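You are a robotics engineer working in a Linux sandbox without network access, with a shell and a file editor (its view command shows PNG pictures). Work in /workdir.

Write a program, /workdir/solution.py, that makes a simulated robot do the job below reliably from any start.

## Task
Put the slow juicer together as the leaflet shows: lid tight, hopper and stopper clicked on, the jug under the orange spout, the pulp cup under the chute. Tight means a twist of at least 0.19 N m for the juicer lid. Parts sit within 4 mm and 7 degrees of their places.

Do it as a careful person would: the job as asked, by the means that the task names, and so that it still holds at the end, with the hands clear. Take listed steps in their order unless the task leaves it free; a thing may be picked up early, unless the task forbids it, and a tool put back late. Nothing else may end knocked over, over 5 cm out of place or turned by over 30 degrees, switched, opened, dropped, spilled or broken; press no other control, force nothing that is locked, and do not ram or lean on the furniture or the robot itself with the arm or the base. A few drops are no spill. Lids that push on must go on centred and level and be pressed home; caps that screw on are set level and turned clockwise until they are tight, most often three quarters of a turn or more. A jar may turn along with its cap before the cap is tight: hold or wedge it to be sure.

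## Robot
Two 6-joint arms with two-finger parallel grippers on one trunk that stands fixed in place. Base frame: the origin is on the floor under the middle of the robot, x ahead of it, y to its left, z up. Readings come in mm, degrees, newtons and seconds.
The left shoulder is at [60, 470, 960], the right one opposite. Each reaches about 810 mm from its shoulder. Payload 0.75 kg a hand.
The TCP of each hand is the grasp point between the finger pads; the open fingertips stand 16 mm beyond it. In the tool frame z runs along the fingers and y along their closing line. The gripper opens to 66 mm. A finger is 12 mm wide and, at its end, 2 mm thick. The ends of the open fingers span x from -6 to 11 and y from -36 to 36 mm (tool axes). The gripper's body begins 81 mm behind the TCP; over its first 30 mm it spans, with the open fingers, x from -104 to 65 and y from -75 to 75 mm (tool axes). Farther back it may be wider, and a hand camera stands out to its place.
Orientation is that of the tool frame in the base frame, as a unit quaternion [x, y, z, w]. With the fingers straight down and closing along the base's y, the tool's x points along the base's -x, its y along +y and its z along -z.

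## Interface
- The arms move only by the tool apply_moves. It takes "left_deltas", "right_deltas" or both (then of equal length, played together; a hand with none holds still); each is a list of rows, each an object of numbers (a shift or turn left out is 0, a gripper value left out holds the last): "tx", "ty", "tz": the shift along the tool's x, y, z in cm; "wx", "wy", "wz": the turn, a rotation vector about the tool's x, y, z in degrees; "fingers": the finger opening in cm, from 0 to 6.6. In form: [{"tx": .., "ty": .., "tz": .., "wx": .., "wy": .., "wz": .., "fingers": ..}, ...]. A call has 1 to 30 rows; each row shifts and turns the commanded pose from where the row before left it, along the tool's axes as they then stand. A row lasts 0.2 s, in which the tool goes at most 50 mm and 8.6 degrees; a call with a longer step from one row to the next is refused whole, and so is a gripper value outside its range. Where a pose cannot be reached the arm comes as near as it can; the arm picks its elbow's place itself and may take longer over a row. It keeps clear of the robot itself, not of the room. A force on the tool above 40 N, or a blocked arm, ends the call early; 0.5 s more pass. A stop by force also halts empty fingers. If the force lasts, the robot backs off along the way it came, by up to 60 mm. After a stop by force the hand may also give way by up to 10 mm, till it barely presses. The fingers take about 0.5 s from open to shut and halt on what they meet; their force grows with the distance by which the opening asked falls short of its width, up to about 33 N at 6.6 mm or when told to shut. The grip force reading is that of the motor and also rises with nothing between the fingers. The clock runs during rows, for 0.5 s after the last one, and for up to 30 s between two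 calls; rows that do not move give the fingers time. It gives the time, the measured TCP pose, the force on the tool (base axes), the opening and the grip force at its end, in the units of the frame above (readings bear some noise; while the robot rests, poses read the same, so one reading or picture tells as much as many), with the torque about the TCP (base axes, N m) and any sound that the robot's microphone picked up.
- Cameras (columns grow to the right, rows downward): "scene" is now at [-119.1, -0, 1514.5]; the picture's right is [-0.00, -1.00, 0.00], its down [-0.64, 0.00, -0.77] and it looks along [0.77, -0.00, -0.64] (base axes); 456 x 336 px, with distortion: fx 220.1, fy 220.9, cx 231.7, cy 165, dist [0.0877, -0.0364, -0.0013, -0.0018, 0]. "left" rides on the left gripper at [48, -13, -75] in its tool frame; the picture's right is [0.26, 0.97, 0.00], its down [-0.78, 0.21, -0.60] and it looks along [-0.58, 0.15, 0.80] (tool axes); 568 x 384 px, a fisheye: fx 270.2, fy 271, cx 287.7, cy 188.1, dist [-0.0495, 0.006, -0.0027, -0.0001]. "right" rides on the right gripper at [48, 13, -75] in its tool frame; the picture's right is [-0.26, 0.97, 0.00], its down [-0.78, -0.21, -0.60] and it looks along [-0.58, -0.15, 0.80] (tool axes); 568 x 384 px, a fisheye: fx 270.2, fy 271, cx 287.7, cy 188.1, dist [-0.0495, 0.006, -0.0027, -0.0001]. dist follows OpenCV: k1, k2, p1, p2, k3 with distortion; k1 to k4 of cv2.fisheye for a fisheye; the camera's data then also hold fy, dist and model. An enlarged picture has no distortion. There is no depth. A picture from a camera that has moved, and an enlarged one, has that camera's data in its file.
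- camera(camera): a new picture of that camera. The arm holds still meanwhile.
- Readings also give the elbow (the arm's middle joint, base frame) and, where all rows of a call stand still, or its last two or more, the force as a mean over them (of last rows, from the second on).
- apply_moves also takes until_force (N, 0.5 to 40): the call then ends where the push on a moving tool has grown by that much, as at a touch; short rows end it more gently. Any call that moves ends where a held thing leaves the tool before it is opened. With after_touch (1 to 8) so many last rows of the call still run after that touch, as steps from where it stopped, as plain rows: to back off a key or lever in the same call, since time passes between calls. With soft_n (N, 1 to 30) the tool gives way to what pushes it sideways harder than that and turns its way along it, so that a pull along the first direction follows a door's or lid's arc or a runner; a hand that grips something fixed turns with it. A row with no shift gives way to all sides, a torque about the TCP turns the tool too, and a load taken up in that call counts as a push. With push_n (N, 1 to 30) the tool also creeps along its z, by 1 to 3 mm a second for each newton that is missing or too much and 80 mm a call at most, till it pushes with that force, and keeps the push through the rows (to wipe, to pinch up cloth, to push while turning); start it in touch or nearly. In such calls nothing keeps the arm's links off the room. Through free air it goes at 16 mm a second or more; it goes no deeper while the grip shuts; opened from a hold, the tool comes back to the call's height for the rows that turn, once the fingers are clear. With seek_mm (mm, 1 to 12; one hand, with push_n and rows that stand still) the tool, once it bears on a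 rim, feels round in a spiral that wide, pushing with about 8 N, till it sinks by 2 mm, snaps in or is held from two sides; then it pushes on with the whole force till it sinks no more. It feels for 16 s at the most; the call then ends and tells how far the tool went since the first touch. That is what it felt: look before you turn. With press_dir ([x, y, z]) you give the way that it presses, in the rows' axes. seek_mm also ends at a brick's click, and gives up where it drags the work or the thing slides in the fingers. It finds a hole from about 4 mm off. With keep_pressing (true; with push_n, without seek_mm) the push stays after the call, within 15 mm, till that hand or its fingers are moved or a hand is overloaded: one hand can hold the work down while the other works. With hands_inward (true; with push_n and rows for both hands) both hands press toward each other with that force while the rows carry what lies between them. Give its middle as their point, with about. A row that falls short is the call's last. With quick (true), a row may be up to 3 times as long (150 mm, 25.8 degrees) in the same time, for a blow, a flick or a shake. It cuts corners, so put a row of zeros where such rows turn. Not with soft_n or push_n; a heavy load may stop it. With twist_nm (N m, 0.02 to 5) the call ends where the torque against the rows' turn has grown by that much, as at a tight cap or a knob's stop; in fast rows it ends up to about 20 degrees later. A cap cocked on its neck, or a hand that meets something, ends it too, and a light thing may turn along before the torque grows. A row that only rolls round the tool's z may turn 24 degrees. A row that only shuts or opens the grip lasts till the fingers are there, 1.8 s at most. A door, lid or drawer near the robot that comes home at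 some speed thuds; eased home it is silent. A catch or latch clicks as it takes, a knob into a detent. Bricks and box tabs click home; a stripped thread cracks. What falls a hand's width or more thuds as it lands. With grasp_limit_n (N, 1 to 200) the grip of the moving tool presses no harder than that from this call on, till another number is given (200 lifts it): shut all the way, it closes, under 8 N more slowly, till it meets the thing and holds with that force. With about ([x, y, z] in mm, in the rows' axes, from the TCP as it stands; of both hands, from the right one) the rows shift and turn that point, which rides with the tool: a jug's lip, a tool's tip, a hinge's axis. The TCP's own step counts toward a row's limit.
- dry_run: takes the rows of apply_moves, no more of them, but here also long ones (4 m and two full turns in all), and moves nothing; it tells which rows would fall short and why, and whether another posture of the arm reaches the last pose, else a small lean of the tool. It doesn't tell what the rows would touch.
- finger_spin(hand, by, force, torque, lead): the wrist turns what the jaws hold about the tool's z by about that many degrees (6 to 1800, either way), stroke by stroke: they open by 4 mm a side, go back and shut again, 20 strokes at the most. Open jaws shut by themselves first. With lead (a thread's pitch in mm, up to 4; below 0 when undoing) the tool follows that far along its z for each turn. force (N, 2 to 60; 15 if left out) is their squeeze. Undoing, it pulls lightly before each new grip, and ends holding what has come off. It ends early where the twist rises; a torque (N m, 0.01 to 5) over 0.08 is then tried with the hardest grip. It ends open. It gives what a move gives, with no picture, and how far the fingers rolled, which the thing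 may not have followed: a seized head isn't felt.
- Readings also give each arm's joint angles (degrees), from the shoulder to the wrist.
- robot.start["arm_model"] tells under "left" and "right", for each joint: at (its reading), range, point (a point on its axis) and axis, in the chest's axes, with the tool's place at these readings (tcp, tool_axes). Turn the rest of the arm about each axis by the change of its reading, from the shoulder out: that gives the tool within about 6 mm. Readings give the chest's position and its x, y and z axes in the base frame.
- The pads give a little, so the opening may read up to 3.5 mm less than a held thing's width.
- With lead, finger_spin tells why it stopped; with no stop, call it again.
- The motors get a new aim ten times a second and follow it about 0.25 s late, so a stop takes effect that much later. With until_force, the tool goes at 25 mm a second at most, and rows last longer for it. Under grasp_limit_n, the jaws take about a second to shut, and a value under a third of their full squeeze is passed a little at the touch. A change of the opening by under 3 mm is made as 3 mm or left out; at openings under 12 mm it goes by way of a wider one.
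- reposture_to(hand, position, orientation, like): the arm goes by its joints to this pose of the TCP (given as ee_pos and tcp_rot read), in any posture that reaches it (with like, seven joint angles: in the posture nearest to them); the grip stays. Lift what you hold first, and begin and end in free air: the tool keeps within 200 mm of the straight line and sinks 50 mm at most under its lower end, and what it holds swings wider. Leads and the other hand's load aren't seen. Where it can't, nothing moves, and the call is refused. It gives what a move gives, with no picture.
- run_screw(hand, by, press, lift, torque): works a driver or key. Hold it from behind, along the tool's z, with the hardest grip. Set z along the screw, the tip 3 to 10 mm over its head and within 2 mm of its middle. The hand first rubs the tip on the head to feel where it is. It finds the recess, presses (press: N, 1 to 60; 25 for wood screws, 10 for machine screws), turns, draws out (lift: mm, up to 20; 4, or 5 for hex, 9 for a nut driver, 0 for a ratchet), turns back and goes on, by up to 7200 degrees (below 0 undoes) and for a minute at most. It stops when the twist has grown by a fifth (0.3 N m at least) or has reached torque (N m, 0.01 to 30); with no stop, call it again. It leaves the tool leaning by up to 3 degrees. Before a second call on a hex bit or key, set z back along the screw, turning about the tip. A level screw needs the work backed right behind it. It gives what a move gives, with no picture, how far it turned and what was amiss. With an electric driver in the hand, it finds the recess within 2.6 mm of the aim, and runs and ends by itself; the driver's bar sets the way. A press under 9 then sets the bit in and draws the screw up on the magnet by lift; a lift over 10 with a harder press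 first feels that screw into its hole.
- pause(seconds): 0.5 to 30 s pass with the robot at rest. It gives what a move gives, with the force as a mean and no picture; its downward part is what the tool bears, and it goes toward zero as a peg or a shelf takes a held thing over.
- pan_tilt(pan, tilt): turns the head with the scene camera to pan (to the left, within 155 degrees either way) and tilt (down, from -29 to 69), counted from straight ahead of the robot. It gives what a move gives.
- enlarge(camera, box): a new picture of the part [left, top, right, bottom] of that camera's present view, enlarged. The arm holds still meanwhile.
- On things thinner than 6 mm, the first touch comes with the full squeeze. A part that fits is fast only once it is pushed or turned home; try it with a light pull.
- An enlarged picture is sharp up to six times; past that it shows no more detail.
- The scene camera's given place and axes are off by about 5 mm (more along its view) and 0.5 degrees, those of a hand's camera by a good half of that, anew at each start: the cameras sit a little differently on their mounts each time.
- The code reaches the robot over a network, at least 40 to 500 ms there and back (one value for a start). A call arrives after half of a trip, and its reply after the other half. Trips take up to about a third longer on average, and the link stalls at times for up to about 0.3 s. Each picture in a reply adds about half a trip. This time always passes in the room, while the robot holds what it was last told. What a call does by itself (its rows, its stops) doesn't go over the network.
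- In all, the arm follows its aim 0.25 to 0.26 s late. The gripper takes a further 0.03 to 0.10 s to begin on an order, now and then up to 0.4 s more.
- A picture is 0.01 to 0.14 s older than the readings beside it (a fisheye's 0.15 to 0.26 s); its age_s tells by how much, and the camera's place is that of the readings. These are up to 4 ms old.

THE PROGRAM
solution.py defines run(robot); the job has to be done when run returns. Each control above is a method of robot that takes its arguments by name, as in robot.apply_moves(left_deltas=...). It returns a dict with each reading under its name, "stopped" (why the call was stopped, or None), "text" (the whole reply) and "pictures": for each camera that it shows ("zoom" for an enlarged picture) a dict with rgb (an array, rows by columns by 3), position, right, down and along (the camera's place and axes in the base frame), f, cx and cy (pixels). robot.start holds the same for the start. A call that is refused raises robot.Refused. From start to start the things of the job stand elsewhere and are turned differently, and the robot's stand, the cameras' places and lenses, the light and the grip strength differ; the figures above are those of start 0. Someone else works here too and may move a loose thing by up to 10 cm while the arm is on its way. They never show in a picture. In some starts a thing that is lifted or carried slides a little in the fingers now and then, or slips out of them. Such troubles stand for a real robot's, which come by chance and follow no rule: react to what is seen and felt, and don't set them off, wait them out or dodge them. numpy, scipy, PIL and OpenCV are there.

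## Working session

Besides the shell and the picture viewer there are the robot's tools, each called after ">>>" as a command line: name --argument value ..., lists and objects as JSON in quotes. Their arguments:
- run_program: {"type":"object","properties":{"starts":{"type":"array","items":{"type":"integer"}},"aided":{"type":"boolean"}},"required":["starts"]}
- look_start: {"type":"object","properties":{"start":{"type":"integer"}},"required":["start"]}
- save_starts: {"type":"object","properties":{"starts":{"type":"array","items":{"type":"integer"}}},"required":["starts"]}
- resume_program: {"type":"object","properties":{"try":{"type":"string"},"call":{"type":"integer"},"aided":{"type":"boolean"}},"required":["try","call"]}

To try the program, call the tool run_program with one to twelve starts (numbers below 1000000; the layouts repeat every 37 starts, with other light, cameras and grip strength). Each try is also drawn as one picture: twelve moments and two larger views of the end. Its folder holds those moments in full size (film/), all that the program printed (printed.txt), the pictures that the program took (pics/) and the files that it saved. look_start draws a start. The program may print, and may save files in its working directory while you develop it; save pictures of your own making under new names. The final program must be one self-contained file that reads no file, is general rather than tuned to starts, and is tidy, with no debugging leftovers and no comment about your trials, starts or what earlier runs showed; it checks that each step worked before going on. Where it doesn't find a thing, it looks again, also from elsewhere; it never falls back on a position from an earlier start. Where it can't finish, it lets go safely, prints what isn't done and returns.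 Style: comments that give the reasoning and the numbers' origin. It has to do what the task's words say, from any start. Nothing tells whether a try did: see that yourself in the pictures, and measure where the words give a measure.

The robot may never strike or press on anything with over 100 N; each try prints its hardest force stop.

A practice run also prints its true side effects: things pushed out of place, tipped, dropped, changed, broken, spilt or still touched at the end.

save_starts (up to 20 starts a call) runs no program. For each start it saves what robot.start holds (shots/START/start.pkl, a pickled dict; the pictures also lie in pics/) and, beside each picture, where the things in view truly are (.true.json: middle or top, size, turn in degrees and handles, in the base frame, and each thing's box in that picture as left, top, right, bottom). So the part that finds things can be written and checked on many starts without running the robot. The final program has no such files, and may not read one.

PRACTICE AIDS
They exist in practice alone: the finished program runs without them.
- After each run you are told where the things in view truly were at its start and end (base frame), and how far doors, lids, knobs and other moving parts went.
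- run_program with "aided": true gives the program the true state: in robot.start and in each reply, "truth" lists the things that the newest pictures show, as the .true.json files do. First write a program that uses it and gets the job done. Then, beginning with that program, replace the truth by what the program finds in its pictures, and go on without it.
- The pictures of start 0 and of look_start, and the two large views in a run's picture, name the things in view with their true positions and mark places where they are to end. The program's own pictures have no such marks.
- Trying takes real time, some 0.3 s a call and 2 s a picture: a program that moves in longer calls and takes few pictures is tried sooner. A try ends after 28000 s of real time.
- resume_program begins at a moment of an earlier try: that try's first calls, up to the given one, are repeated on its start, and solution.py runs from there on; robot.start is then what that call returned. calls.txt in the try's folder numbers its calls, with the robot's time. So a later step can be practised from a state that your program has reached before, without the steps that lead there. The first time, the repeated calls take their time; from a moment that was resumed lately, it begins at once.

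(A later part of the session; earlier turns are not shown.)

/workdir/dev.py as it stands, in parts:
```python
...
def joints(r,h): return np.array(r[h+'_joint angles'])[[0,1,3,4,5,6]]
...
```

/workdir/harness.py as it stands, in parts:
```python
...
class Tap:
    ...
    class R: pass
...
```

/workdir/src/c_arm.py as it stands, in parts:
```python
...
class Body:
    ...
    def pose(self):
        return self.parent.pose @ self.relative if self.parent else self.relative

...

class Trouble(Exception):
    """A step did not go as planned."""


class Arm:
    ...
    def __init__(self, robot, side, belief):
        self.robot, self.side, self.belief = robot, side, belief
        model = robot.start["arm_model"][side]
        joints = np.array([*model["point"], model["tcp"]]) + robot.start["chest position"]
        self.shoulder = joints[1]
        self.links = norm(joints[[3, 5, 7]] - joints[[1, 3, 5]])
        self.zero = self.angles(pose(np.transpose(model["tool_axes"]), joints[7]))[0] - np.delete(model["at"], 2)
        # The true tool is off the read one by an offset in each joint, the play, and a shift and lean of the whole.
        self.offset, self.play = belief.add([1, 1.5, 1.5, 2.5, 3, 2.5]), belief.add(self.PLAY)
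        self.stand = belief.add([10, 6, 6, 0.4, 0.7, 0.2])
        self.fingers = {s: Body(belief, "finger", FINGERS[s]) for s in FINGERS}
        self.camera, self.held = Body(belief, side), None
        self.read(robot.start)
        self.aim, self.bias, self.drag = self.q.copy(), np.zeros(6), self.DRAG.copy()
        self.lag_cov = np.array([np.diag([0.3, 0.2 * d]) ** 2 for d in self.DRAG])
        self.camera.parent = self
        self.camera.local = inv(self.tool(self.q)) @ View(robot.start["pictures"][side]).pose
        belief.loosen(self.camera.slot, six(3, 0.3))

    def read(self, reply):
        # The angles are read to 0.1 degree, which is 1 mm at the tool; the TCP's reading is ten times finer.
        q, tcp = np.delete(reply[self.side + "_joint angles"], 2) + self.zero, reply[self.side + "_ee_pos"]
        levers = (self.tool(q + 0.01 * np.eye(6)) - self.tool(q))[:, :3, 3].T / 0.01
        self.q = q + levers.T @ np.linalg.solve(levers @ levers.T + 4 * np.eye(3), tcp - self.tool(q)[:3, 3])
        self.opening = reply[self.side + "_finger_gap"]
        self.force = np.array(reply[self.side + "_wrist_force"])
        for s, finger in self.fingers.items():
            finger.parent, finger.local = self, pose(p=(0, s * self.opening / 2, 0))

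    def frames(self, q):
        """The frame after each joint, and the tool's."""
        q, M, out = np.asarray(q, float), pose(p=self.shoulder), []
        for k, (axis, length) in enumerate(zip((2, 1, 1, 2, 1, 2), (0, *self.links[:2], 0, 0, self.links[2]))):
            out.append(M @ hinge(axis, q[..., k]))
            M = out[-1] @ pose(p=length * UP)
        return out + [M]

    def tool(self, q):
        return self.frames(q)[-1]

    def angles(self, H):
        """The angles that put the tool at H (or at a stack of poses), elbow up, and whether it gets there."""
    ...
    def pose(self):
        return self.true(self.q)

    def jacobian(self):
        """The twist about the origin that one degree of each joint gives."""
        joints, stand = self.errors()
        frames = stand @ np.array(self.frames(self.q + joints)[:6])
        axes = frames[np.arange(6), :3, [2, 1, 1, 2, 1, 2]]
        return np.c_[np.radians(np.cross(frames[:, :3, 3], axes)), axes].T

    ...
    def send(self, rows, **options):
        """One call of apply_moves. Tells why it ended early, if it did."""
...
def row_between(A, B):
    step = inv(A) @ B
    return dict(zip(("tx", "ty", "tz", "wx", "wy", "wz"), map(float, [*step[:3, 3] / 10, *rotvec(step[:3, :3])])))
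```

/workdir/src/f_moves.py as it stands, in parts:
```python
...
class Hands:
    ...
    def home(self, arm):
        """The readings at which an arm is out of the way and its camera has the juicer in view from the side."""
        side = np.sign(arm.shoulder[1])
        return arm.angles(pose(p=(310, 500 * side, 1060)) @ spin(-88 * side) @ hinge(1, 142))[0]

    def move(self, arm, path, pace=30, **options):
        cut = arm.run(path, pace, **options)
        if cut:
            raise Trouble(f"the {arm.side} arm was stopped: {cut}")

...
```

>>> run_program --starts '[1]' --aided true

```text
start 1: the program ran to its end; ended at 150 s after 52 calls; force stops 0; side effects: none; picture: runs/022_start1/film.png
truly, at the start (base frame, mm): juice jug middle [420.0, -268.0, 803.0], turned -113.0 degrees; froth sieve middle [424.0, -51.0, 772.0], turned 87.0 degrees; pulp cup middle [391.0, 450.0, 807.0], turned -90.0 degrees; juicer bowl middle [604.0, 119.0, 796.0], turned -90.0 degrees; wiper cage middle [604.0, 315.0, 788.0], turned -90.0 degrees; juicer strainer middle [604.0, 455.0, 791.0], turned -90.0 degrees; juicer auger middle [486.0, 490.0, 794.0], turned 32.0 degrees; juicer pusher middle [402.0, 366.0, 807.0], turned 73.0 degrees; spout stopper middle [376.0, 533.0, 759.0], turned 28.0 degrees; juicer lid middle [604.0, -95.0, 794.0], turned -90.0 degrees; juicer hopper middle [569.0, -258.0, 782.0], turned 144.0 degrees; juicer motor middle [421.0, 120.0, 838.0], turned -90.0 degrees; long bamboo board middle [506.0, 120.0, 751.0], turned -90.0 degrees
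truly, at the end (base frame, mm): juice jug middle [420.0, -268.0, 803.0], turned -113.0 degrees; froth sieve middle [424.0, -51.0, 772.0], turned 87.0 degrees; pulp cup middle [391.0, 450.0, 807.0], turned -90.0 degrees; juicer bowl middle [604.0, 119.0, 796.0], turned -90.0 degrees; wiper cage middle [604.0, 315.0, 788.0], turned -90.0 degrees; juicer strainer middle [604.0, 455.0, 791.0], turned -90.0 degrees; juicer auger middle [486.0, 490.0, 794.0], turned 32.0 degrees; juicer pusher middle [402.0, 366.0, 807.0], turned 73.0 degrees; spout stopper middle [376.0, 533.0, 759.0], turned 28.0 degrees; juicer lid middle [604.0, -95.0, 794.0], turned -90.0 degrees; juicer hopper middle [569.0, -258.0, 782.0], turned 144.0 degrees; juicer motor middle [421.0, 120.0, 838.0], turned -90.0 degrees; juicer leaflet middle [812.0, 160.0, 878.0], turned -90.0 degrees; long bamboo board middle [506.0, 120.0, 751.0], turned -90.0 degrees
0.02  0.03] [ 616.36  -99.24 1083.39] [10.2  4.8  6.6]
j4 -0.8      t   64.3 [-0.06  0.86  0.41  0.21  0.05 -0.07] [ 616.49  -99.93 1083.41] [-0.9 -0.6  0.4]
away         t   65.9 [-0.27  0.76 -0.52 -0.19  0.02 -0.47] [ 582.06  -68.85 1009.92] [3.6 1.7 3.8]
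back from 1  t   67.6 [ 0.02  2.59  1.22 -0.09  0.4   0.03] [ 617.35  -99.08 1056.  ] [-0.7 -1.5 -5.8]
pause        t   70.4 [ 0.03  2.54  1.02 -0.09  0.37  0.03] [ 617.61  -98.9  1058.21] [ 1.7  1.5 -4.4]
pause        t   73.1 [-0.    2.44  0.92 -0.1   0.37  0.03] [ 617.81  -99.2  1060.11] [ 3.5  2.9 -2.6]
pause        t   75.8 [-0.01  2.35  0.85 -0.11  0.3   0.03] [ 618.03  -99.28 1061.82] [ 4.5  2.8 -0.8]
j5 0.8       t   76.9 [ 0.01  2.38  1.   -0.2  -0.46  0.13] [ 617.76  -99.43 1060.22] [22.4 12.6  6.9]
j5 -0.8      t   78.0 [-0.01  2.22  0.78 -0.2   0.44  0.03] [ 617.67  -99.62 1063.5 ] [-6.5 -3.1 -6.2]
j4 0.8       t   79.2 [ 0.01  2.27  0.62 -0.5   0.05  0.03] [ 618.08  -97.82 1065.42] [13.7  7.9  4.7]
j4 -0.8      t   80.3 [0.   2.22 0.67 0.3  0.02 0.03] [ 618.06  -97.93 1065.7 ] [11.2  6.9  3.3]
away         t   81.9 [ 0.02  2.87  0.25  0.1   0.58 -0.07] [ 646.42 -137.1  1145.53] [-3.5 -2.  -7.5]
back from -1 t   83.6 [-0.16  0.94 -0.69 -0.19  0.37 -0.17] [ 618.41 -101.31 1089.81] [4.7 3.2 4.9]
pause        t   86.4 [-0.12  0.94 -0.48 -0.2   0.37 -0.17] [ 617.9  -101.   1088.11] [1.6 0.3 3.9]
pause        t   89.1 [-0.12  1.01 -0.41 -0.1   0.35 -0.17] [ 617.89 -100.8  1087.  ] [-0.3 -0.1  2.5]
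pause        t   91.8 [-0.1   1.04 -0.34 -0.1   0.31 -0.17] [ 617.83 -100.55 1086.1 ] [-1.1 -0.8  1.9]
j5 0.8       t   93.0 [-0.11  1.07 -0.29 -0.1  -0.05  0.13] [ 616.87 -101.02 1084.32] [6.9 3.6 3.8]
j5 -0.8      t   94.1 [-0.09  1.11  0.2  -0.1   0.06  0.13] [ 617.81 -100.5  1081.8 ] [10.5  5.5  7.3]
j4 0.8       t   95.2 [-0.06  1.06  0.4  -0.09 -0.06 -0.17] [ 616.37  -98.44 1081.71] [-7.7 -5.  -2.9]
j4 -0.8      t   96.4 [-0.06  1.13  0.38  0.51  0.03 -0.27] [ 616.67  -98.94 1080.7 ] [11.   6.   6.7]
pause        t  107.1 [-0.05  1.12  0.7   0.41 -0.04 -0.27] [ 616.5   -99.22 1078.5 ] [2.6 2.7 1.2]
pause        t  117.8 [-0.07  1.1   0.8   0.41 -0.13 -0.27] [ 616.62  -99.4  1078.1 ] [2.  0.9 0.9]
pause        t  128.6 [-0.07  1.12  0.8   0.41 -0.14 -0.27] [ 616.71  -99.41 1078.  ] [0.1 0.4 0.4]
pause        t  139.3 [-0.08  1.11  0.8   0.41 -0.13 -0.27] [ 616.72  -99.5  1078.1 ] [ 0.5 -0.1 -0.1]
pause        t  150.0 [-0.08  1.12  0.79  0.41 -0.14 -0.27] [ 616.8   -99.51 1078.1 ] [ 0.1  1.  -0.2]
```

```bash
cd /workdir; cut -c1-220 runs/022_start1/printed.txt
```

```text
[ -0.01  11.2  -11.21   0.    -0.04   0.03] [-36.93  11.22 -11.23   0.11  -0.03 -37.03]
dict_keys(['stopped', 'text', 'taken', 'truth', 'pictures'])
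arrive       t   14.8 [ 0.19 -0.78  1.93 -0.8  -0.52  0.23] [ 612.83 -102.28 1091.51] [-17.8 -11.5  -7. ]
pause        t   17.6 [ 0.19 -0.68  1.71 -0.8  -0.53  0.23] [ 613.31 -101.99 1092.01] [-15.   -9.7  -4.7]
pause        t   20.3 [ 0.2  -0.64  1.6  -0.8  -0.56  0.23] [ 613.47 -101.72 1092.51] [-11.1  -6.9  -4.1]
pause        t   23.1 [ 0.24 -0.59  1.51 -0.79 -0.63  0.23] [ 613.62 -101.2  1092.8 ] [-9.4 -5.8 -2.2]
pause        t   25.9 [ 0.24 -0.54  1.42 -0.79 -0.64  0.23] [ 613.8  -101.02 1092.82] [-8.8 -4.6 -2.1]
reposture    t   26.9 [ 0.12  0.51  0.69 -0.19  0.15 -0.07] [ 614.69  -99.72 1084.8 ] [-19.6 -11.2  -8.1]
pause        t   29.6 [ 0.06  0.57  0.56 -0.11  0.2  -0.17] [ 615.13 -100.07 1085.03] [-15.5  -9.   -6.6]
pause        t   32.4 [ 0.03  0.63  0.41 -0.09  0.26 -0.17] [ 615.4  -100.11 1085.31] [-13.9  -7.1  -5.8]
away         t   33.9 [ 0.03  0.24  0.31 -0.39 -0.34 -0.07] [ 579.2   -67.51 1010.41] [2.5 1.4 3.4]
back from 1  t   35.6 [0.22 3.12 0.23 0.   0.4  0.13] [ 618.15  -95.68 1057.41] [9.3 4.7 0.3]
pause        t   38.3 [0.19 3.02 0.17 0.   0.33 0.13] [ 618.46  -95.93 1059.2 ] [10.3  5.7  0.8]
pause        t   41.0 [ 0.19  2.93  0.14 -0.    0.3   0.13] [ 618.44  -95.97 1060.52] [9.1 4.8 0.4]
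pause        t   43.8 [ 0.18  2.83  0.12 -0.    0.28  0.13] [ 618.41  -96.09 1061.81] [8.3 4.1 0. ]
j5 0.8       t   44.9 [ 0.19  2.76  0.02 -0.5   0.47  0.43] [ 616.7   -98.   1060.82] [-6.9 -3.1 -7.6]
j5 -0.8      t   46.1 [ 0.19  2.8   0.22 -0.1  -0.02 -0.07] [ 619.03  -96.08 1062.1 ] [22.  13.5  6.8]
j4 0.8       t   47.2 [ 0.19  2.7   0.3  -0.6   0.36  0.13] [ 617.41  -95.89 1062.  ] [-0.4  0.8 -5.3]
j4 -0.8      t   48.4 [ 0.12  2.76 -0.01  0.2   0.54 -0.07] [ 617.96  -96.43 1063.21] [19.6 11.2  5.5]
away         t   49.9 [-0.01  2.03  1.7   0.2   0.25 -0.17] [ 644.09 -138.51 1145.  ] [-2.8 -0.9 -6.3]
back from -1 t   51.7 [-0.2   0.68 -0.32 -0.2   0.21 -0.37] [ 618.12 -102.06 1090.31] [-4.3 -1.2 -0.1]
pause        t   54.4 [-0.18  0.69 -0.22 -0.19  0.26 -0.37] [ 617.8  -102.01 1089.3 ] [-4.5 -1.5  0.5]
pause        t   57.1 [-0.15  0.72 -0.18 -0.19  0.29 -0.37] [ 617.53 -101.7  1088.61] [-0.3  0.2  1.7]
pause        t   59.9 [-0.14  0.85 -0.23 -0.21  0.31 -0.37] [ 617.73 -101.43 1087.4 ] [-1.1 -0.4  1.2]
j5 0.8       t   61.0 [-0.14  0.88  0.5  -0.11 -0.27 -0.17] [ 616.24 -101.82 1081.11] [9.  4.  6.2]
j5 -0.8      t   62.1 [-0.12  0.82  0.49 -0.1   0.35 -0.17] [ 616.48 -101.6  1082.3 ] [-17.9 -11.4  -7.8]
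j4 0.8       t   63.2 [-0.07  0.92  0.36 -0.29  0.02  0.03] [ 616.36  -99.24 1083.39] [10.2  4.8  6.6]
j4 -0.8      t   64.3 [-0.06  0.86  0.41  0.21  0.05 -0.07] [ 616.49  -99.93 1083.41] [-0.9 -0.6  0.4]
away         t   65.9 [-0.27  0.76 -0.52 -0.19  0.02 -0.47] [ 582.06  -68.85 1009.92] [3.6 1.7 3.8]
back from 1  t   67.6 [ 0.02  2.59  1.22 -0.09  0.4   0.03] [ 617.35  -99.08 1056.  ] [-0.7 -1.5 -5.8]
pause        t   70.4 [ 0.03  2.54  1.02 -0.09  0.37  0.03] [ 617.61  -98.9  1058.21] [ 1.7  1.5 -4.4]
pause        t   73.1 [-0.    2.44  0.92 -0.1   0.37  0.03] [ 617.81  -99.2  1060.11] [ 3.5  2.9 -2.6]
pause        t   75.8 [-0.01  2.35  0.85 -0.11  0.3   0.03] [ 618.03  -99.28 1061.82] [ 4.5  2.8 -0.8]
j5 0.8       t   76.9 [ 0.01  2.38  1.   -0.2  -0.46  0.13] [ 617.76  -99.43 1060.22] [22.4 12.6  6.9]
j5 -0.8      t   78.0 [-0.01  2.22  0.78 -0.2   0.44  0.03] [ 617.67  -99.62 1063.5 ] [-6.5 -3.1 -6.2]
j4 0.8       t   79.2 [ 0.01  2.27  0.62 -0.5   0.05  0.03] [ 618.08  -97.82 1065.42] [13.7  7.9  4.7]
j4 -0.8      t   80.3 [0.   2.22 0.67 0.3  0.02 0.03] [ 618.06  -97.93 1065.7 ] [11.2  6.9  3.3]
away         t   81.9 [ 0.02  2.87  0.25  0.1   0.58 -0.07] [ 646.42 -137.1  1145.53] [-3.5 -2.  -7.5]
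back from -1 t   83.6 [-0.16  0.94 -0.69 -0.19  0.37 -0.17] [ 618.41 -101.31 1089.81] [4.7 3.2 4.9]
pause        t   86.4 [-0.12  0.94 -0.48 -0.2   0.37 -0.17] [ 617.9  -101.   1088.11] [1.6 0.3 3.9]
pause        t   89.1 [-0.12  1.01 -0.41 -0.1   0.35 -0.17] [ 617.89 -100.8  1087.  ] [-0.3 -0.1  2.5]
pause        t   91.8 [-0.1   1.04 -0.34 -0.1   0.31 -0.17] [ 617.83 -100.55 1086.1 ] [-1.1 -0.8  1.9]
j5 0.8       t   93.0 [-0.11  1.07 -0.29 -0.1  -0.05  0.13] [ 616.87 -101.02 1084.32] [6.9 3.6 3.8]
j5 -0.8      t   94.1 [-0.09  1.11  0.2  -0.1   0.06  0.13] [ 617.81 -100.5  1081.8 ] [10.5  5.5  7.3]
j4 0.8       t   95.2 [-0.06  1.06  0.4  -0.09 -0.06 -0.17] [ 616.37  -98.44 1081.71] [-7.7 -5.  -2.9]
j4 -0.8      t   96.4 [-0.06  1.13  0.38  0.51  0.03 -0.27] [ 616.67  -98.94 1080.7 ] [11.   6.   6.7]
pause        t  107.1 [-0.05  1.12  0.7   0.41 -0.04 -0.27] [ 616.5   -99.22 1078.5 ] [2.6 2.7 1.2]
pause        t  117.8 [-0.07  1.1   0.8   0.41 -0.13 -0.27] [ 616.62  -99.4  1078.1 ] [2.  0.9 0.9]
pause        t  128.6 [-0.07  1.12  0.8   0.41 -0.14 -0.27] [ 616.71  -99.41 1078.  ] [0.1 0.4 0.4]
pause        t  139.3 [-0.08  1.11  0.8   0.41 -0.13 -0.27] [ 616.72  -99.5  1078.1 ] [ 0.5 -0.1 -0.1]
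pause        t  150.0 [-0.08  1.12  0.79  0.41 -0.14 -0.27] [ 616.8   -99.51 1078.1 ] [ 0.1  1.  -0.2]
```

```bash
cd /workdir; python3 - <<'E'
s=open('src/c_arm.py').read()
s=s.replace('''        self.zero = self.angles(pose(np.transpose(model["tool_axes"]), joints[7]))[0] - np.delete(model["at"], 2)
''','''        q = self.angles(pose(np.transpose(model["tool_axes"]), joints[7]))[0]
        self.sense = np.sign(np.sum(np.delete(model["axis"], 2, 0) * np.array(self.frames(q))[AXES], 1))
        self.zero = q - self.sense * np.delete(model["at"], 2)
''')
s=s.replace('''np.delete(reply[self.side + "_joint angles"], 2) + self.zero''','''self.sense * np.delete(reply[self.side + "_joint angles"], 2) + self.zero''')
s=s.replace('''axes = frames[np.arange(6), :3, [2, 1, 1, 2, 1, 2]]''','axes = frames[AXES]')
s=s.replace('''class Trouble(Exception):''','''AXES = np.s_[np.arange(6), :3, [2, 1, 1, 2, 1, 2]]  # picks each joint's axis from the stack of their frames


class Trouble(Exception):''')
open('src/c_arm.py','w').write(s)
E
cat > solution.py <<'E'
import sys; sys.path.insert(0,'/workdir')
from exp import *
def run(robot):
    J=Hands(Tap(robot)); L,R=J.arms; robot=J.robot
    print(R.zero,L.zero,L.sense,R.sense)
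    def show(tag): print(f'{tag:12s} t {R.reply["t"]:6.1f}',R.q-R.aim,R.q,R.tool(R.q)[:3,3],R.force)
    def go(q,n=2):
        P=[R.tool(R.aim)]+list(R.tool(np.linspace(R.aim,q,n+1)[1:])); R.aim=np.array(q,float)
        R.send([row_between(A,B) for A,B in zip(P,P[1:])]+[{'tx':0}])
    def jump(q):
        H=R.tool(q); R.aim=np.array(q,float)
        r=robot.reposture_to(hand='right',position=list(H[:3,3]),orientation=list(Rotation.from_matrix(H[:3,:3]).as_quat()),like=list(np.insert((q-R.zero)*R.sense,2,0))); R.reply=r; R.read(r)
    def wait(n,s):
        for k in range(n): R.reply=robot.pause(seconds=s); R.read(R.reply); show('pause')
    J.move(L,[J.home(L)]); 
    q0=np.array([30,48,30,15,55,-20.])
    go(np.array([30,0,80,15,55,-20.]),20); go(q0,20); show('arrive'); jump(q0); show('jump'); jump(q0); show('jump')
    for s in (1,-1,1,-1):
        jump(q0+s*np.array([3,4,4,4,4,4.])); show('away'); jump(q0); show('back from %d'%s); wait(1,2)
    for j in (4,3,0,2,1):
        for d in [1]*7+[-1]*8:
            jump(R.aim+d*[.08,.4,.25,.2,.2][j]*np.eye(6)[j]); show(f'j{j+1} {d}')
E
```

```text
(no output)
```

>>> run_program --starts '[1]' --aided true

```text
start 1: the program ran to its end; ended at 106 s after 92 calls; force stops 0; side effects: none; picture: runs/023_start1/film.png
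truly, at the start (base frame, mm): juice jug middle [420.0, -268.0, 803.0], turned -113.0 degrees; froth sieve middle [424.0, -51.0, 772.0], turned 87.0 degrees; pulp cup middle [391.0, 450.0, 807.0], turned -90.0 degrees; juicer bowl middle [604.0, 119.0, 796.0], turned -90.0 degrees; wiper cage middle [604.0, 315.0, 788.0], turned -90.0 degrees; juicer strainer middle [604.0, 455.0, 791.0], turned -90.0 degrees; juicer auger middle [486.0, 490.0, 794.0], turned 32.0 degrees; juicer pusher middle [402.0, 366.0, 807.0], turned 73.0 degrees; spout stopper middle [376.0, 533.0, 759.0], turned 28.0 degrees; juicer lid middle [604.0, -95.0, 794.0], turned -90.0 degrees; juicer hopper middle [569.0, -258.0, 782.0], turned 144.0 degrees; juicer motor middle [421.0, 120.0, 838.0], turned -90.0 degrees; long bamboo board middle [506.0, 120.0, 751.0], turned -90.0 degrees
truly, at the end (base frame, mm): juice jug middle [420.0, -268.0, 803.0], turned -113.0 degrees; froth sieve middle [424.0, -51.0, 772.0], turned 87.0 degrees; pulp cup middle [391.0, 450.0, 807.0], turned -90.0 degrees; juicer bowl middle [604.0, 119.0, 796.0], turned -90.0 degrees; wiper cage middle [604.0, 315.0, 788.0], turned -90.0 degrees; juicer strainer middle [604.0, 455.0, 791.0], turned -90.0 degrees; juicer auger middle [486.0, 490.0, 794.0], turned 32.0 degrees; juicer pusher middle [402.0, 366.0, 807.0], turned 73.0 degrees; spout stopper middle [376.0, 533.0, 759.0], turned 28.0 degrees; juicer lid middle [604.0, -95.0, 794.0], turned -90.0 degrees; juicer hopper middle [569.0, -258.0, 782.0], turned 144.0 degrees; juicer motor middle [421.0, 120.0, 838.0], turned -90.0 degrees; juicer leaflet middle [812.0, 160.0, 878.0], turned -90.0 degrees; long bamboo board middle [506.0, 120.0, 751.0],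 turned -90.0 degrees
     t   90.7 [ 0.02  1.1   0.34 -0.19  0.41  0.13] [ 29.94  49.1   30.34  14.61  55.21 -19.87] [ 617.57 -101.17 1080.31] [-16.5  -9.5  -7.9]
j3 -1        t   91.7 [ 0.03  1.11  0.05 -0.19  0.56  0.13] [ 29.95  49.11  29.8   14.61  55.36 -19.87] [ 617.81 -100.82 1083.9 ] [-12.8  -7.3  -5.1]
j2 1         t   92.7 [ 0.02  0.74  0.34 -0.29  0.05  0.03] [ 29.94  49.14  30.09  14.51  54.85 -19.97] [ 618.88 -100.83 1082.51] [-8.  -5.9 -3. ]
j2 1         t   93.7 [ 0.03  0.5   0.33 -0.28  0.15  0.03] [ 29.95  49.3   30.08  14.52  54.95 -19.97] [ 618.9  -100.63 1080.5 ] [-11.6  -5.7  -3.8]
j2 1         t   94.6 [ 0.01  0.3   0.28 -0.29  0.2   0.03] [ 29.93  49.5   30.03  14.51  55.   -19.97] [ 619.35 -100.68 1078.41] [-0.7 -1.5  2.5]
j2 1         t   95.6 [ 0.01  0.03  0.75 -0.19 -0.34  0.03] [ 29.93  49.63  30.5   14.61  54.46 -19.97] [ 620.1  -100.21 1074.71] [5.6 3.1 6. ]
j2 1         t   96.5 [ 0.    0.52  0.72 -0.19  0.03  0.13] [ 29.92  50.52  30.47  14.61  54.83 -19.87] [ 620.77  -99.73 1063.6 ] [-20.9 -11.8  -8.3]
j2 1         t   97.5 [ 0.01  0.71  0.36 -0.09  0.27  0.13] [ 29.93  51.11  30.11  14.71  55.07 -19.87] [ 621.42  -98.8  1059.  ] [-20.4 -10.3  -8.3]
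j2 1         t   98.4 [ 0.    0.4   0.41 -0.09 -0.08  0.03] [ 29.92  51.2   30.16  14.71  54.72 -19.97] [ 622.37  -98.54 1058.39] [6.7 3.6 5.5]
j2 -1        t   99.3 [ 0.01  0.73  0.64 -0.09  0.14  0.13] [ 29.93  51.13  30.39  14.71  54.94 -19.87] [ 621.38  -98.93 1056.9 ] [-18.5 -10.2  -8. ]
j2 -1        t  100.3 [ 0.01  1.14  0.54 -0.09  0.24  0.13] [ 29.93  51.14  30.29  14.71  55.04 -19.87] [ 621.28  -98.93 1057.31] [-15.5  -8.6  -6.7]
j2 -1        t  101.2 [ 0.02  1.58  0.17 -0.29  0.45  0.23] [ 29.94  51.18  29.92  14.51  55.25 -19.77] [ 621.58  -99.13 1058.92] [1.7 1.3 0.2]
j2 -1        t  102.1 [ 0.03  2.    0.13 -0.28  0.45  0.23] [ 29.95  51.2   29.88  14.52  55.25 -19.77] [ 621.59  -98.93 1059.1 ] [8.  5.  2.6]
j2 -1        t  103.1 [ 0.05  2.36  0.15 -0.38  0.44  0.23] [ 29.97  51.16  29.9   14.42  55.24 -19.77] [ 621.57  -99.05 1059.31] [11.7  7.2  1.8]
j2 -1        t  104.0 [ 0.03  2.72  0.14 -0.29  0.45  0.13] [ 29.95  51.12  29.89  14.51  55.25 -19.87] [ 621.49  -99.03 1059.9 ] [-6.7 -2.3 -7.5]
j2 -1        t  105.0 [ 0.04  3.03  0.14 -0.18  0.25  0.13] [ 29.96  51.03  29.89  14.62  55.05 -19.87] [ 621.59  -98.63 1061.51] [ 9.5  5.9 -0.5]
j2 -1        t  105.9 [ 0.02  3.12  0.06 -0.21  0.37  0.13] [ 29.94  50.72  29.81  14.59  55.17 -19.87] [ 621.1   -99.18 1065.41] [ 7.8  5.  -1.5]
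```

```bash
cd /workdir; cut -c1-220 runs/023_start1/printed.txt
```

```text
[ -0.01  11.2  -11.21   0.    -0.04   0.03] [ -0.01  11.22 -11.23   0.01  -0.03  -0.05] [-1.  1.  1. -1.  1. -1.] [1. 1. 1. 1. 1. 1.]
arrive       t   14.5 [ 0.24 -0.23  0.81 -0.89 -0.16  0.33] [ 30.24  47.77  30.81  14.11  54.84 -19.67] [ 614.17 -100.94 1092.71] [-19.9 -10.8  -8.7]
jump         t   15.4 [ 0.2   0.4   0.71 -0.5   0.07  0.23] [ 30.2   48.4   30.71  14.5   55.07 -19.77] [ 614.62  -99.79 1085.9 ] [-18.2 -10.6  -9.2]
jump         t   16.4 [ 0.09  0.59  0.49 -0.2   0.36  0.13] [ 30.09  48.59  30.49  14.8   55.36 -19.87] [ 614.8 -100.  1084.9] [-6.7 -3.  -1.1]
away         t   17.5 [-0.12  0.46 -0.19 -0.4  -0.25 -0.07] [ 32.88  52.46  33.81  18.6   58.75 -16.07] [ 581.18  -68.21 1011.32] [3.8 0.9 3.3]
back from 1  t   18.5 [0.13 2.93 1.03 0.01 0.49 0.33] [ 30.13  50.93  31.03  15.01  55.49 -19.67] [ 617.03  -97.4  1053.41] [-0.5  0.  -5.7]
pause        t   21.2 [ 0.1   2.75  0.89 -0.1   0.23  0.23] [ 30.1   50.75  30.89  14.9   55.23 -19.77] [ 617.96  -97.73 1057.01] [ 2.8  1.7 -3.1]
away         t   22.3 [0.15 2.8  0.82 0.01 0.79 0.33] [ 27.15  46.8   26.82  11.01  51.79 -23.67] [ 644.95 -136.3  1141.21] [-1.9 -1.4 -4.3]
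back from -1 t   23.3 [-0.12  0.25  0.12 -0.3  -0.43 -0.17] [ 29.88  48.25  30.12  14.7   54.57 -20.17] [ 617.9  -101.8  1093.52] [2.6 2.4 3.5]
pause        t   26.0 [-0.1   0.46  0.19 -0.1  -0.07 -0.17] [ 29.9   48.46  30.19  14.9   54.93 -20.17] [ 616.96 -101.23 1089.81] [-2.3 -0.9  0.9]
away         t   27.1 [-0.04  0.32 -0.   -0.51 -0.45 -0.07] [ 32.96  52.32  34.    18.49  58.55 -16.07] [ 580.89  -67.89 1011.9 ] [2.4 2.3 4.5]
back from 1  t   28.1 [0.09 3.12 0.57 0.1  0.92 0.33] [ 30.09  51.12  30.57  15.1   55.92 -19.67] [ 617.06  -97.43 1053.7 ] [-0.7 -0.3 -4.8]
pause        t   30.8 [ 0.07  2.96  0.43 -0.01  0.77  0.33] [ 30.07  50.96  30.43  14.99  55.77 -19.67] [ 617.7   -97.79 1056.92] [ 1.2  1.1 -3.8]
away         t   31.9 [0.1  3.11 0.19 0.2  1.15 0.33] [ 27.1   47.11  26.19  11.2   52.15 -23.67] [ 645.39 -136.01 1141.6 ] [-0.5  0.8 -4.9]
back from -1 t   32.9 [-0.06  0.38 -0.2  -0.59 -0.12 -0.07] [ 29.94  48.38  29.8   14.41  54.88 -20.07] [ 617.84 -101.79 1093.4 ] [2.3 1.7 4.1]
pause        t   35.6 [-0.02  0.51  0.02 -0.5  -0.01  0.03] [ 29.98  48.51  30.02  14.5   54.99 -19.97] [ 617.23 -101.28 1090.11] [-1.7 -1.3  1.9]
j5 1         t   36.5 [-0.01  0.51  0.08 -0.5  -0.25  0.03] [ 29.99  48.51  30.08  14.5   54.95 -19.97] [ 617.19 -101.21 1089.7 ] [-2.3 -1.9  1.2]
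j5 1         t   37.5 [-0.    0.59  0.43 -0.4  -0.4   0.03] [ 30.    48.59  30.43  14.6   55.   -19.97] [ 616.65 -101.07 1086.01] [6.  4.  4.7]
j5 1         t   38.4 [-0.    0.59  0.51 -0.4  -0.61  0.03] [ 30.    48.59  30.51  14.6   54.99 -19.97] [ 616.54 -101.08 1085.5 ] [5.8 3.4 4.5]
j5 1         t   39.3 [-0.    0.7   0.3   0.    0.36 -0.07] [ 30.    48.7   30.3   15.    56.16 -20.07] [ 613.61 -100.8  1083.2 ] [-4.9 -3.1 -0.8]
j5 1         t   40.2 [-0.    0.71  0.3   0.    0.16 -0.07] [ 30.    48.71  30.3   15.    56.16 -20.07] [ 613.61 -100.8  1083.1 ] [-4.  -1.4  1.1]
j5 1         t   41.2 [-0.02  0.73  0.31 -0.   -0.04 -0.07] [ 29.98  48.73  30.31  15.    56.16 -20.07] [ 613.79 -101.   1082.81] [-1.2 -1.4  0.8]
j5 1         t   42.1 [-0.02  0.76  0.32 -0.01  0.06  0.03] [ 29.98  48.76  30.32  14.99  56.46 -19.97] [ 613.09 -101.2  1081.72] [-7.9 -4.5 -3.2]
j5 -1        t   43.0 [-0.01  0.78  0.18 -0.    0.52  0.13] [ 29.99  48.78  30.18  15.    56.72 -19.87] [ 612.63 -101.24 1081.91] [-20.2 -10.6  -9.1]
j5 -1        t   44.0 [-0.02  0.85  0.12 -0.    0.26 -0.17] [ 29.98  48.85  30.12  15.    56.26 -20.17] [ 613.99 -100.8  1082.62] [7.9 4.6 7.9]
j5 -1        t   44.9 [-0.01  0.8   0.29 -0.    0.35 -0.17] [ 29.99  48.8   30.29  15.    56.15 -20.17] [ 613.9 -100.8 1082.2] [-12.3  -6.5  -5.8]
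j5 -1        t   45.8 [-0.02  0.79  0.29 -0.    0.56 -0.17] [ 29.98  48.79  30.29  15.    56.16 -20.17] [ 613.91 -100.89 1082.3 ] [-19.4 -11.5  -9.3]
j5 -1        t   46.8 [-0.01  0.87  0.2  -0.2   0.18  0.13] [ 29.99  48.87  30.2   14.8   55.58 -19.87] [ 615.83 -100.68 1083.3 ] [8.3 3.6 6.8]
j5 -1        t   47.7 [-0.01  0.86  0.23 -0.3   0.37  0.23] [ 29.99  48.86  30.23  14.7   55.57 -19.77] [ 615.9  -100.9  1083.02] [-4.  -3.3 -1. ]
j5 -1        t   48.6 [ 0.01  0.9   0.21 -0.3   0.18  0.13] [ 30.01  48.9   30.21  14.7   55.18 -19.87] [ 616.83 -100.39 1083.71] [7.5 4.4 5.4]
j5 -1        t   49.5 [ 0.01  0.87  0.5  -0.3   0.14  0.13] [ 30.01  48.87  30.5   14.7   54.94 -19.87] [ 616.96 -100.34 1082.41] [-13.3  -7.9  -5.8]
j4 1         t   50.5 [-0.    0.87  0.43 -0.5   0.17  0.13] [ 30.    48.87  30.43  14.7   54.97 -19.87] [ 617.09 -100.51 1082.92] [-19.1 -10.9  -8.1]
j4 1         t   51.4 [ 0.    0.93  0.1  -0.7   0.36  0.23] [ 30.    48.93  30.1   14.7   55.16 -19.77] [ 617.09 -100.31 1084.31] [6.9 2.8 4.9]
j4 1         t   52.4 [ 0.    0.94  0.51 -0.3  -0.14  0.23] [ 30.    48.94  30.51  15.3   54.66 -19.77] [ 616.9   -98.8  1082.71] [11.   6.1  7.2]
j4 1         t   53.3 [ 0.01  0.89  0.63 -0.1   0.11 -0.17] [ 30.01  48.89  30.63  15.7   54.91 -20.17] [ 615.46  -98.16 1082.01] [-16.9  -9.1  -7.2]
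j4 1         t   54.2 [ 0.01  0.92  0.54 -0.3   0.2  -0.17] [ 30.01  48.92  30.54  15.7   55.   -20.17] [ 615.35  -98.07 1082.22] [-8.4 -5.1 -3.3]
j4 1         t   55.1 [ 0.03  0.94  0.5  -0.09  0.15 -0.17] [ 30.03  48.94  30.5   16.11  54.95 -20.17] [ 614.89  -96.92 1082.61] [-10.7  -5.7  -4.2]
j4 1         t   56.0 [ 0.02  0.95  0.49 -0.19  0.13 -0.17] [ 30.02  48.95  30.49  16.21  54.93 -20.17] [ 614.86  -96.74 1082.71] [-1.3 -0.2  0.5]
j4 -1        t   57.0 [ 0.02  0.95  0.49  0.01  0.13 -0.17] [ 30.02  48.95  30.49  16.21  54.93 -20.17] [ 614.86  -96.74 1082.71] [-4.8 -1.8 -0.9]
j4 -1        t   57.9 [ 0.01  0.96  0.49  0.3   0.13 -0.17] [ 30.01  48.96  30.49  16.3   54.93 -20.17] [ 614.76  -96.54 1082.71] [-3.3 -0.7  0.9]
j4 -1        t   58.8 [ 0.03  0.95  0.48  0.11  0.13 -0.17] [ 30.03  48.95  30.48  15.91  54.93 -20.17] [ 615.26  -97.34 1082.61] [-15.   -8.6  -5.8]
j4 -1        t   59.8 [ 0.02  0.95  0.47  0.31  0.11 -0.17] [ 30.02  48.95  30.47  15.91  54.91 -20.17] [ 615.34  -97.35 1082.8 ] [-15.1  -9.2  -6.9]
j4 -1        t   60.7 [-0.01  0.99  0.37  0.3   0.15 -0.27] [ 29.99  48.99  30.37  15.7   54.95 -20.27] [ 615.99  -98.1  1082.79] [-3.4 -1.4 -1.1]
j4 -1        t   61.6 [-0.02  1.01  0.35 -0.11  0.21  0.13] [ 29.98  49.01  30.35  15.09  55.01 -19.87] [ 616.86  -99.56 1082.12] [4.6 2.4 3.7]
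j4 -1        t   62.6 [-0.    0.99  0.41  0.    0.18  0.13] [ 30.    48.99  30.41  15.    54.98 -19.87] [ 616.84  -99.68 1081.9 ] [4.4 1.5 4.1]
j4 -1        t   63.5 [ 0.    1.    0.4  -0.1   0.17  0.13] [ 30.    49.    30.4   14.7   54.97 -19.87] [ 617.32 -100.29 1081.7 ] [1.6 1.1 1.7]
j1 1         t   64.4 [-0.08  1.    0.42 -0.1   0.19  0.13] [ 30.    49.    30.42  14.7   54.99 -19.87] [ 617.24 -100.28 1081.51] [0.7 0.  0.6]
j1 1         t   65.4 [-0.07  1.01  0.41 -0.3   0.18  0.13] [ 30.09  49.01  30.41  14.5   54.98 -19.87] [ 617.02  -99.89 1081.31] [-7.4 -5.2 -2.8]
j1 1         t   66.3 [-0.11  1.02  0.41 -0.29  0.17  0.23] [ 30.13  49.02  30.41  14.51  54.97 -19.77] [ 616.82  -99.5  1081.21] [-5.2 -3.5 -1.2]
j1 1         t   67.2 [ 0.04  1.04  0.38 -0.48  0.13  0.43] [ 30.36  49.04  30.38  14.32  54.93 -19.57] [ 615.77  -97.64 1081.1 ] [2.5 0.6 1.1]
j1 1         t   68.2 [-0.05  1.08  0.33 -0.29  0.17 -0.07] [ 30.35  49.08  30.33  14.51  54.97 -20.07] [ 615.6   -97.23 1081.12] [4.8 3.4 3.9]
j1 1         t   69.1 [-0.14  1.04  0.4  -0.21  0.25  0.13] [ 30.34  49.04  30.4   14.59  55.05 -19.87] [ 615.18  -97.29 1080.91] [-14.5  -8.2  -7.8]
j1 1         t   70.0 [-0.13  1.    0.31 -0.19  0.28  0.23] [ 30.43  49.    30.31  14.61  55.08 -19.77] [ 614.53  -96.39 1082.  ] [-18.6 -10.8  -9.1]
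j1 -1        t   71.0 [-0.05  1.05  0.21 -0.19  0.35  0.23] [ 30.43  49.05  30.21  14.61  55.15 -19.77] [ 614.59  -96.32 1082.01] [5.7 3.6 3.4]
j1 -1        t   72.0 [ 0.03  1.04  0.26 -0.19  0.31  0.23] [ 30.43  49.04  30.26  14.61  55.11 -19.77] [ 614.56  -96.28 1081.82] [-10.3  -6.2  -4.2]
j1 -1        t   72.9 [ 0.11  1.02  0.26 -0.2   0.32  0.23] [ 30.43  49.02  30.26  14.6   55.12 -19.77] [ 614.57  -96.37 1082.02] [-17.   -8.7  -7.7]
j1 -1        t   73.8 [ 0.08  1.03  0.21 -0.1   0.36  0.03] [ 30.32  49.03  30.21  14.7   55.16 -19.97] [ 615.1   -97.21 1082.31] [-6.5 -3.1 -1.6]
j1 -1        t   74.8 [ 0.04  1.06  0.17  0.    0.31 -0.07] [ 30.2   49.06  30.17  14.8   55.11 -20.07] [ 615.94  -98.04 1082.4 ] [-10.9  -5.7  -5. ]
j1 -1        t   75.7 [ 0.04  1.04  0.18  0.01  0.43 -0.17] [ 30.12  49.04  30.18  14.81  55.23 -20.17] [ 616.16  -98.94 1082.3 ] [-12.5  -6.3  -5.7]
j1 -1        t   76.6 [ 0.02  1.06  0.11  0.11  0.45 -0.27] [ 30.02  49.06  30.11  14.91  55.25 -20.27] [ 616.67  -99.53 1082.61] [-10.   -4.3  -4.2]
j1 -1        t   77.5 [ 0.11  1.16  0.59  0.01 -0.17 -0.17] [ 30.03  49.16  30.59  14.81  54.63 -20.17] [ 617.85  -99.45 1079.21] [12.4  7.8  6.9]
j3 1         t   78.5 [ 0.1   1.07  0.18 -0.1   0.47 -0.17] [ 30.02  49.07  30.43  14.7   55.27 -20.17] [ 616.6  -100.31 1079.82] [-17.2  -9.9  -8.1]
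j3 1         t   79.4 [ 0.09  1.16 -0.26 -0.1   0.48 -0.17] [ 30.01  49.16  30.24  14.7   55.28 -20.17] [ 617.02 -100.19 1080.22] [7.9 4.8 6.2]
j3 1         t   80.3 [ 0.07  1.17  0.62 -0.   -0.2  -0.37] [ 29.99  49.17  31.37  14.8   54.6  -20.37] [ 617.22 -100.45 1073.31] [0.5 1.8 0.7]
j3 1         t   81.3 [ 0.    1.24  0.27  0.21  0.02 -0.37] [ 29.92  49.24  31.27  15.01  54.82 -20.37] [ 617.06 -100.64 1072.8 ] [11.2  6.8  6.6]
j3 1         t   82.3 [ 0.01  1.19  0.32 -0.39  0.15  0.23] [ 29.93  49.19  31.57  14.41  54.95 -19.77] [ 617.1  -102.32 1070.39] [-10.9  -7.   -6. ]
j3 1         t   83.2 [ 0.03  1.28  0.2  -0.49  0.03  0.33] [ 29.95  49.28  31.7   14.31  54.83 -19.67] [ 617.36 -102.25 1068.52] [11.4  6.3  6.5]
j3 1         t   84.1 [ 0.    1.25  0.05  0.11  0.24 -0.17] [ 29.92  49.25  31.8   14.91  55.04 -20.17] [ 615.98 -101.43 1068.01] [-0.6 -0.3 -0.2]
j3 -1        t   85.1 [ 0.02  1.21  0.36  0.11  0.42 -0.17] [ 29.94  49.21  31.86  14.91  55.22 -20.17] [ 615.26 -101.45 1067.69] [-16.3  -8.6  -6.9]
j3 -1        t   86.0 [ 0.02  1.22  0.67 -0.39 -0.02  0.03] [ 29.94  49.22  31.92  14.41  54.78 -19.97] [ 617.02 -102.3  1067.81] [3.  1.1 1.9]
j3 -1        t   86.9 [ 0.01  1.22  0.52 -0.09  0.38  0.03] [ 29.93  49.22  31.52  14.71  55.18 -19.97] [ 616.23 -101.79 1070.11] [-5.3 -2.  -1.8]
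j3 -1        t   87.9 [ 0.01  1.13  0.2  -0.09  0.61  0.13] [ 29.93  49.13  30.95  14.71  55.41 -19.87] [ 616.26 -101.58 1074.92] [-17.9  -9.9  -7.5]
j3 -1        t   88.9 [ 0.01  1.21  0.1  -0.09  0.26  0.13] [ 29.93  49.21  30.6   14.71  55.06 -19.87] [ 617.71 -101.01 1077.5 ] [9.8 5.5 5.6]
j3 -1        t   89.8 [ 0.02  1.2   0.41 -0.19  0.13  0.03] [ 29.94  49.2   30.66  14.61  54.93 -19.97] [ 617.98 -101.04 1077.39] [-0.6 -0.2  0.6]
j3 -1        t   90.7 [ 0.02  1.1   0.34 -0.19  0.41  0.13] [ 29.94  49.1   30.34  14.61  55.21 -19.87] [ 617.57 -101.17 1080.31] [-16.5  -9.5  -7.9]
j3 -1        t   91.7 [ 0.03  1.11  0.05 -0.19  0.56  0.13] [ 29.95  49.11  29.8   14.61  55.36 -19.87] [ 617.81 -100.82 1083.9 ] [-12.8  -7.3  -5.1]
j2 1         t   92.7 [ 0.02  0.74  0.34 -0.29  0.05  0.03] [ 29.94  49.14  30.09  14.51  54.85 -19.97] [ 618.88 -100.83 1082.51] [-8.  -5.9 -3. ]
j2 1         t   93.7 [ 0.03  0.5   0.33 -0.28  0.15  0.03] [ 29.95  49.3   30.08  14.52  54.95 -19.97] [ 618.9  -100.63 1080.5 ] [-11.6  -5.7  -3.8]
j2 1         t   94.6 [ 0.01  0.3   0.28 -0.29  0.2   0.03] [ 29.93  49.5   30.03  14.51  55.   -19.97] [ 619.35 -100.68 1078.41] [-0.7 -1.5  2.5]
j2 1         t   95.6 [ 0.01  0.03  0.75 -0.19 -0.34  0.03] [ 29.93  49.63  30.5   14.61  54.46 -19.97] [ 620.1  -100.21 1074.71] [5.6 3.1 6. ]
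j2 1         t   96.5 [ 0.    0.52  0.72 -0.19  0.03  0.13] [ 29.92  50.52  30.47  14.61  54.83 -19.87] [ 620.77  -99.73 1063.6 ] [-20.9 -11.8  -8.3]
j2 1         t   97.5 [ 0.01  0.71  0.36 -0.09  0.27  0.13] [ 29.93  51.11  30.11  14.71  55.07 -19.87] [ 621.42  -98.8  1059.  ] [-20.4 -10.3  -8.3]
j2 1         t   98.4 [ 0.    0.4   0.41 -0.09 -0.08  0.03] [ 29.92  51.2   30.16  14.71  54.72 -19.97] [ 622.37  -98.54 1058.39] [6.7 3.6 5.5]
j2 -1        t   99.3 [ 0.01  0.73  0.64 -0.09  0.14  0.13] [ 29.93  51.13  30.39  14.71  54.94 -19.87] [ 621.38  -98.93 1056.9 ] [-18.5 -10.2  -8. ]
j2 -1        t  100.3 [ 0.01  1.14  0.54 -0.09  0.24  0.13] [ 29.93  51.14  30.29  14.71  55.04 -19.87] [ 621.28  -98.93 1057.31] [-15.5  -8.6  -6.7]
j2 -1        t  101.2 [ 0.02  1.58  0.17 -0.29  0.45  0.23] [ 29.94  51.18  29.92  14.51  55.25 -19.77] [ 621.58  -99.13 1058.92] [1.7 1.3 0.2]
j2 -1        t  102.1 [ 0.03  2.    0.13 -0.28  0.45  0.23] [ 29.95  51.2   29.88  14.52  55.25 -19.77] [ 621.59  -98.93 1059.1 ] [8.  5.  2.6]
j2 -1        t  103.1 [ 0.05  2.36  0.15 -0.38  0.44  0.23] [ 29.97  51.16  29.9   14.42  55.24 -19.77] [ 621.57  -99.05 1059.31] [11.7  7.2  1.8]
j2 -1        t  104.0 [ 0.03  2.72  0.14 -0.29  0.45  0.13] [ 29.95  51.12  29.89  14.51  55.25 -19.87] [ 621.49  -99.03 1059.9 ] [-6.7 -2.3 -7.5]
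j2 -1        t  105.0 [ 0.04  3.03  0.14 -0.18  0.25  0.13] [ 29.96  51.03  29.89  14.62  55.05 -19.87] [ 621.59  -98.63 1061.51] [ 9.5  5.9 -0.5]
j2 -1        t  105.9 [ 0.02  3.12  0.06 -0.21  0.37  0.13] [ 29.94  50.72  29.81  14.59  55.17 -19.87] [ 621.1   -99.18 1065.41] [ 7.8  5.  -1.5]
```

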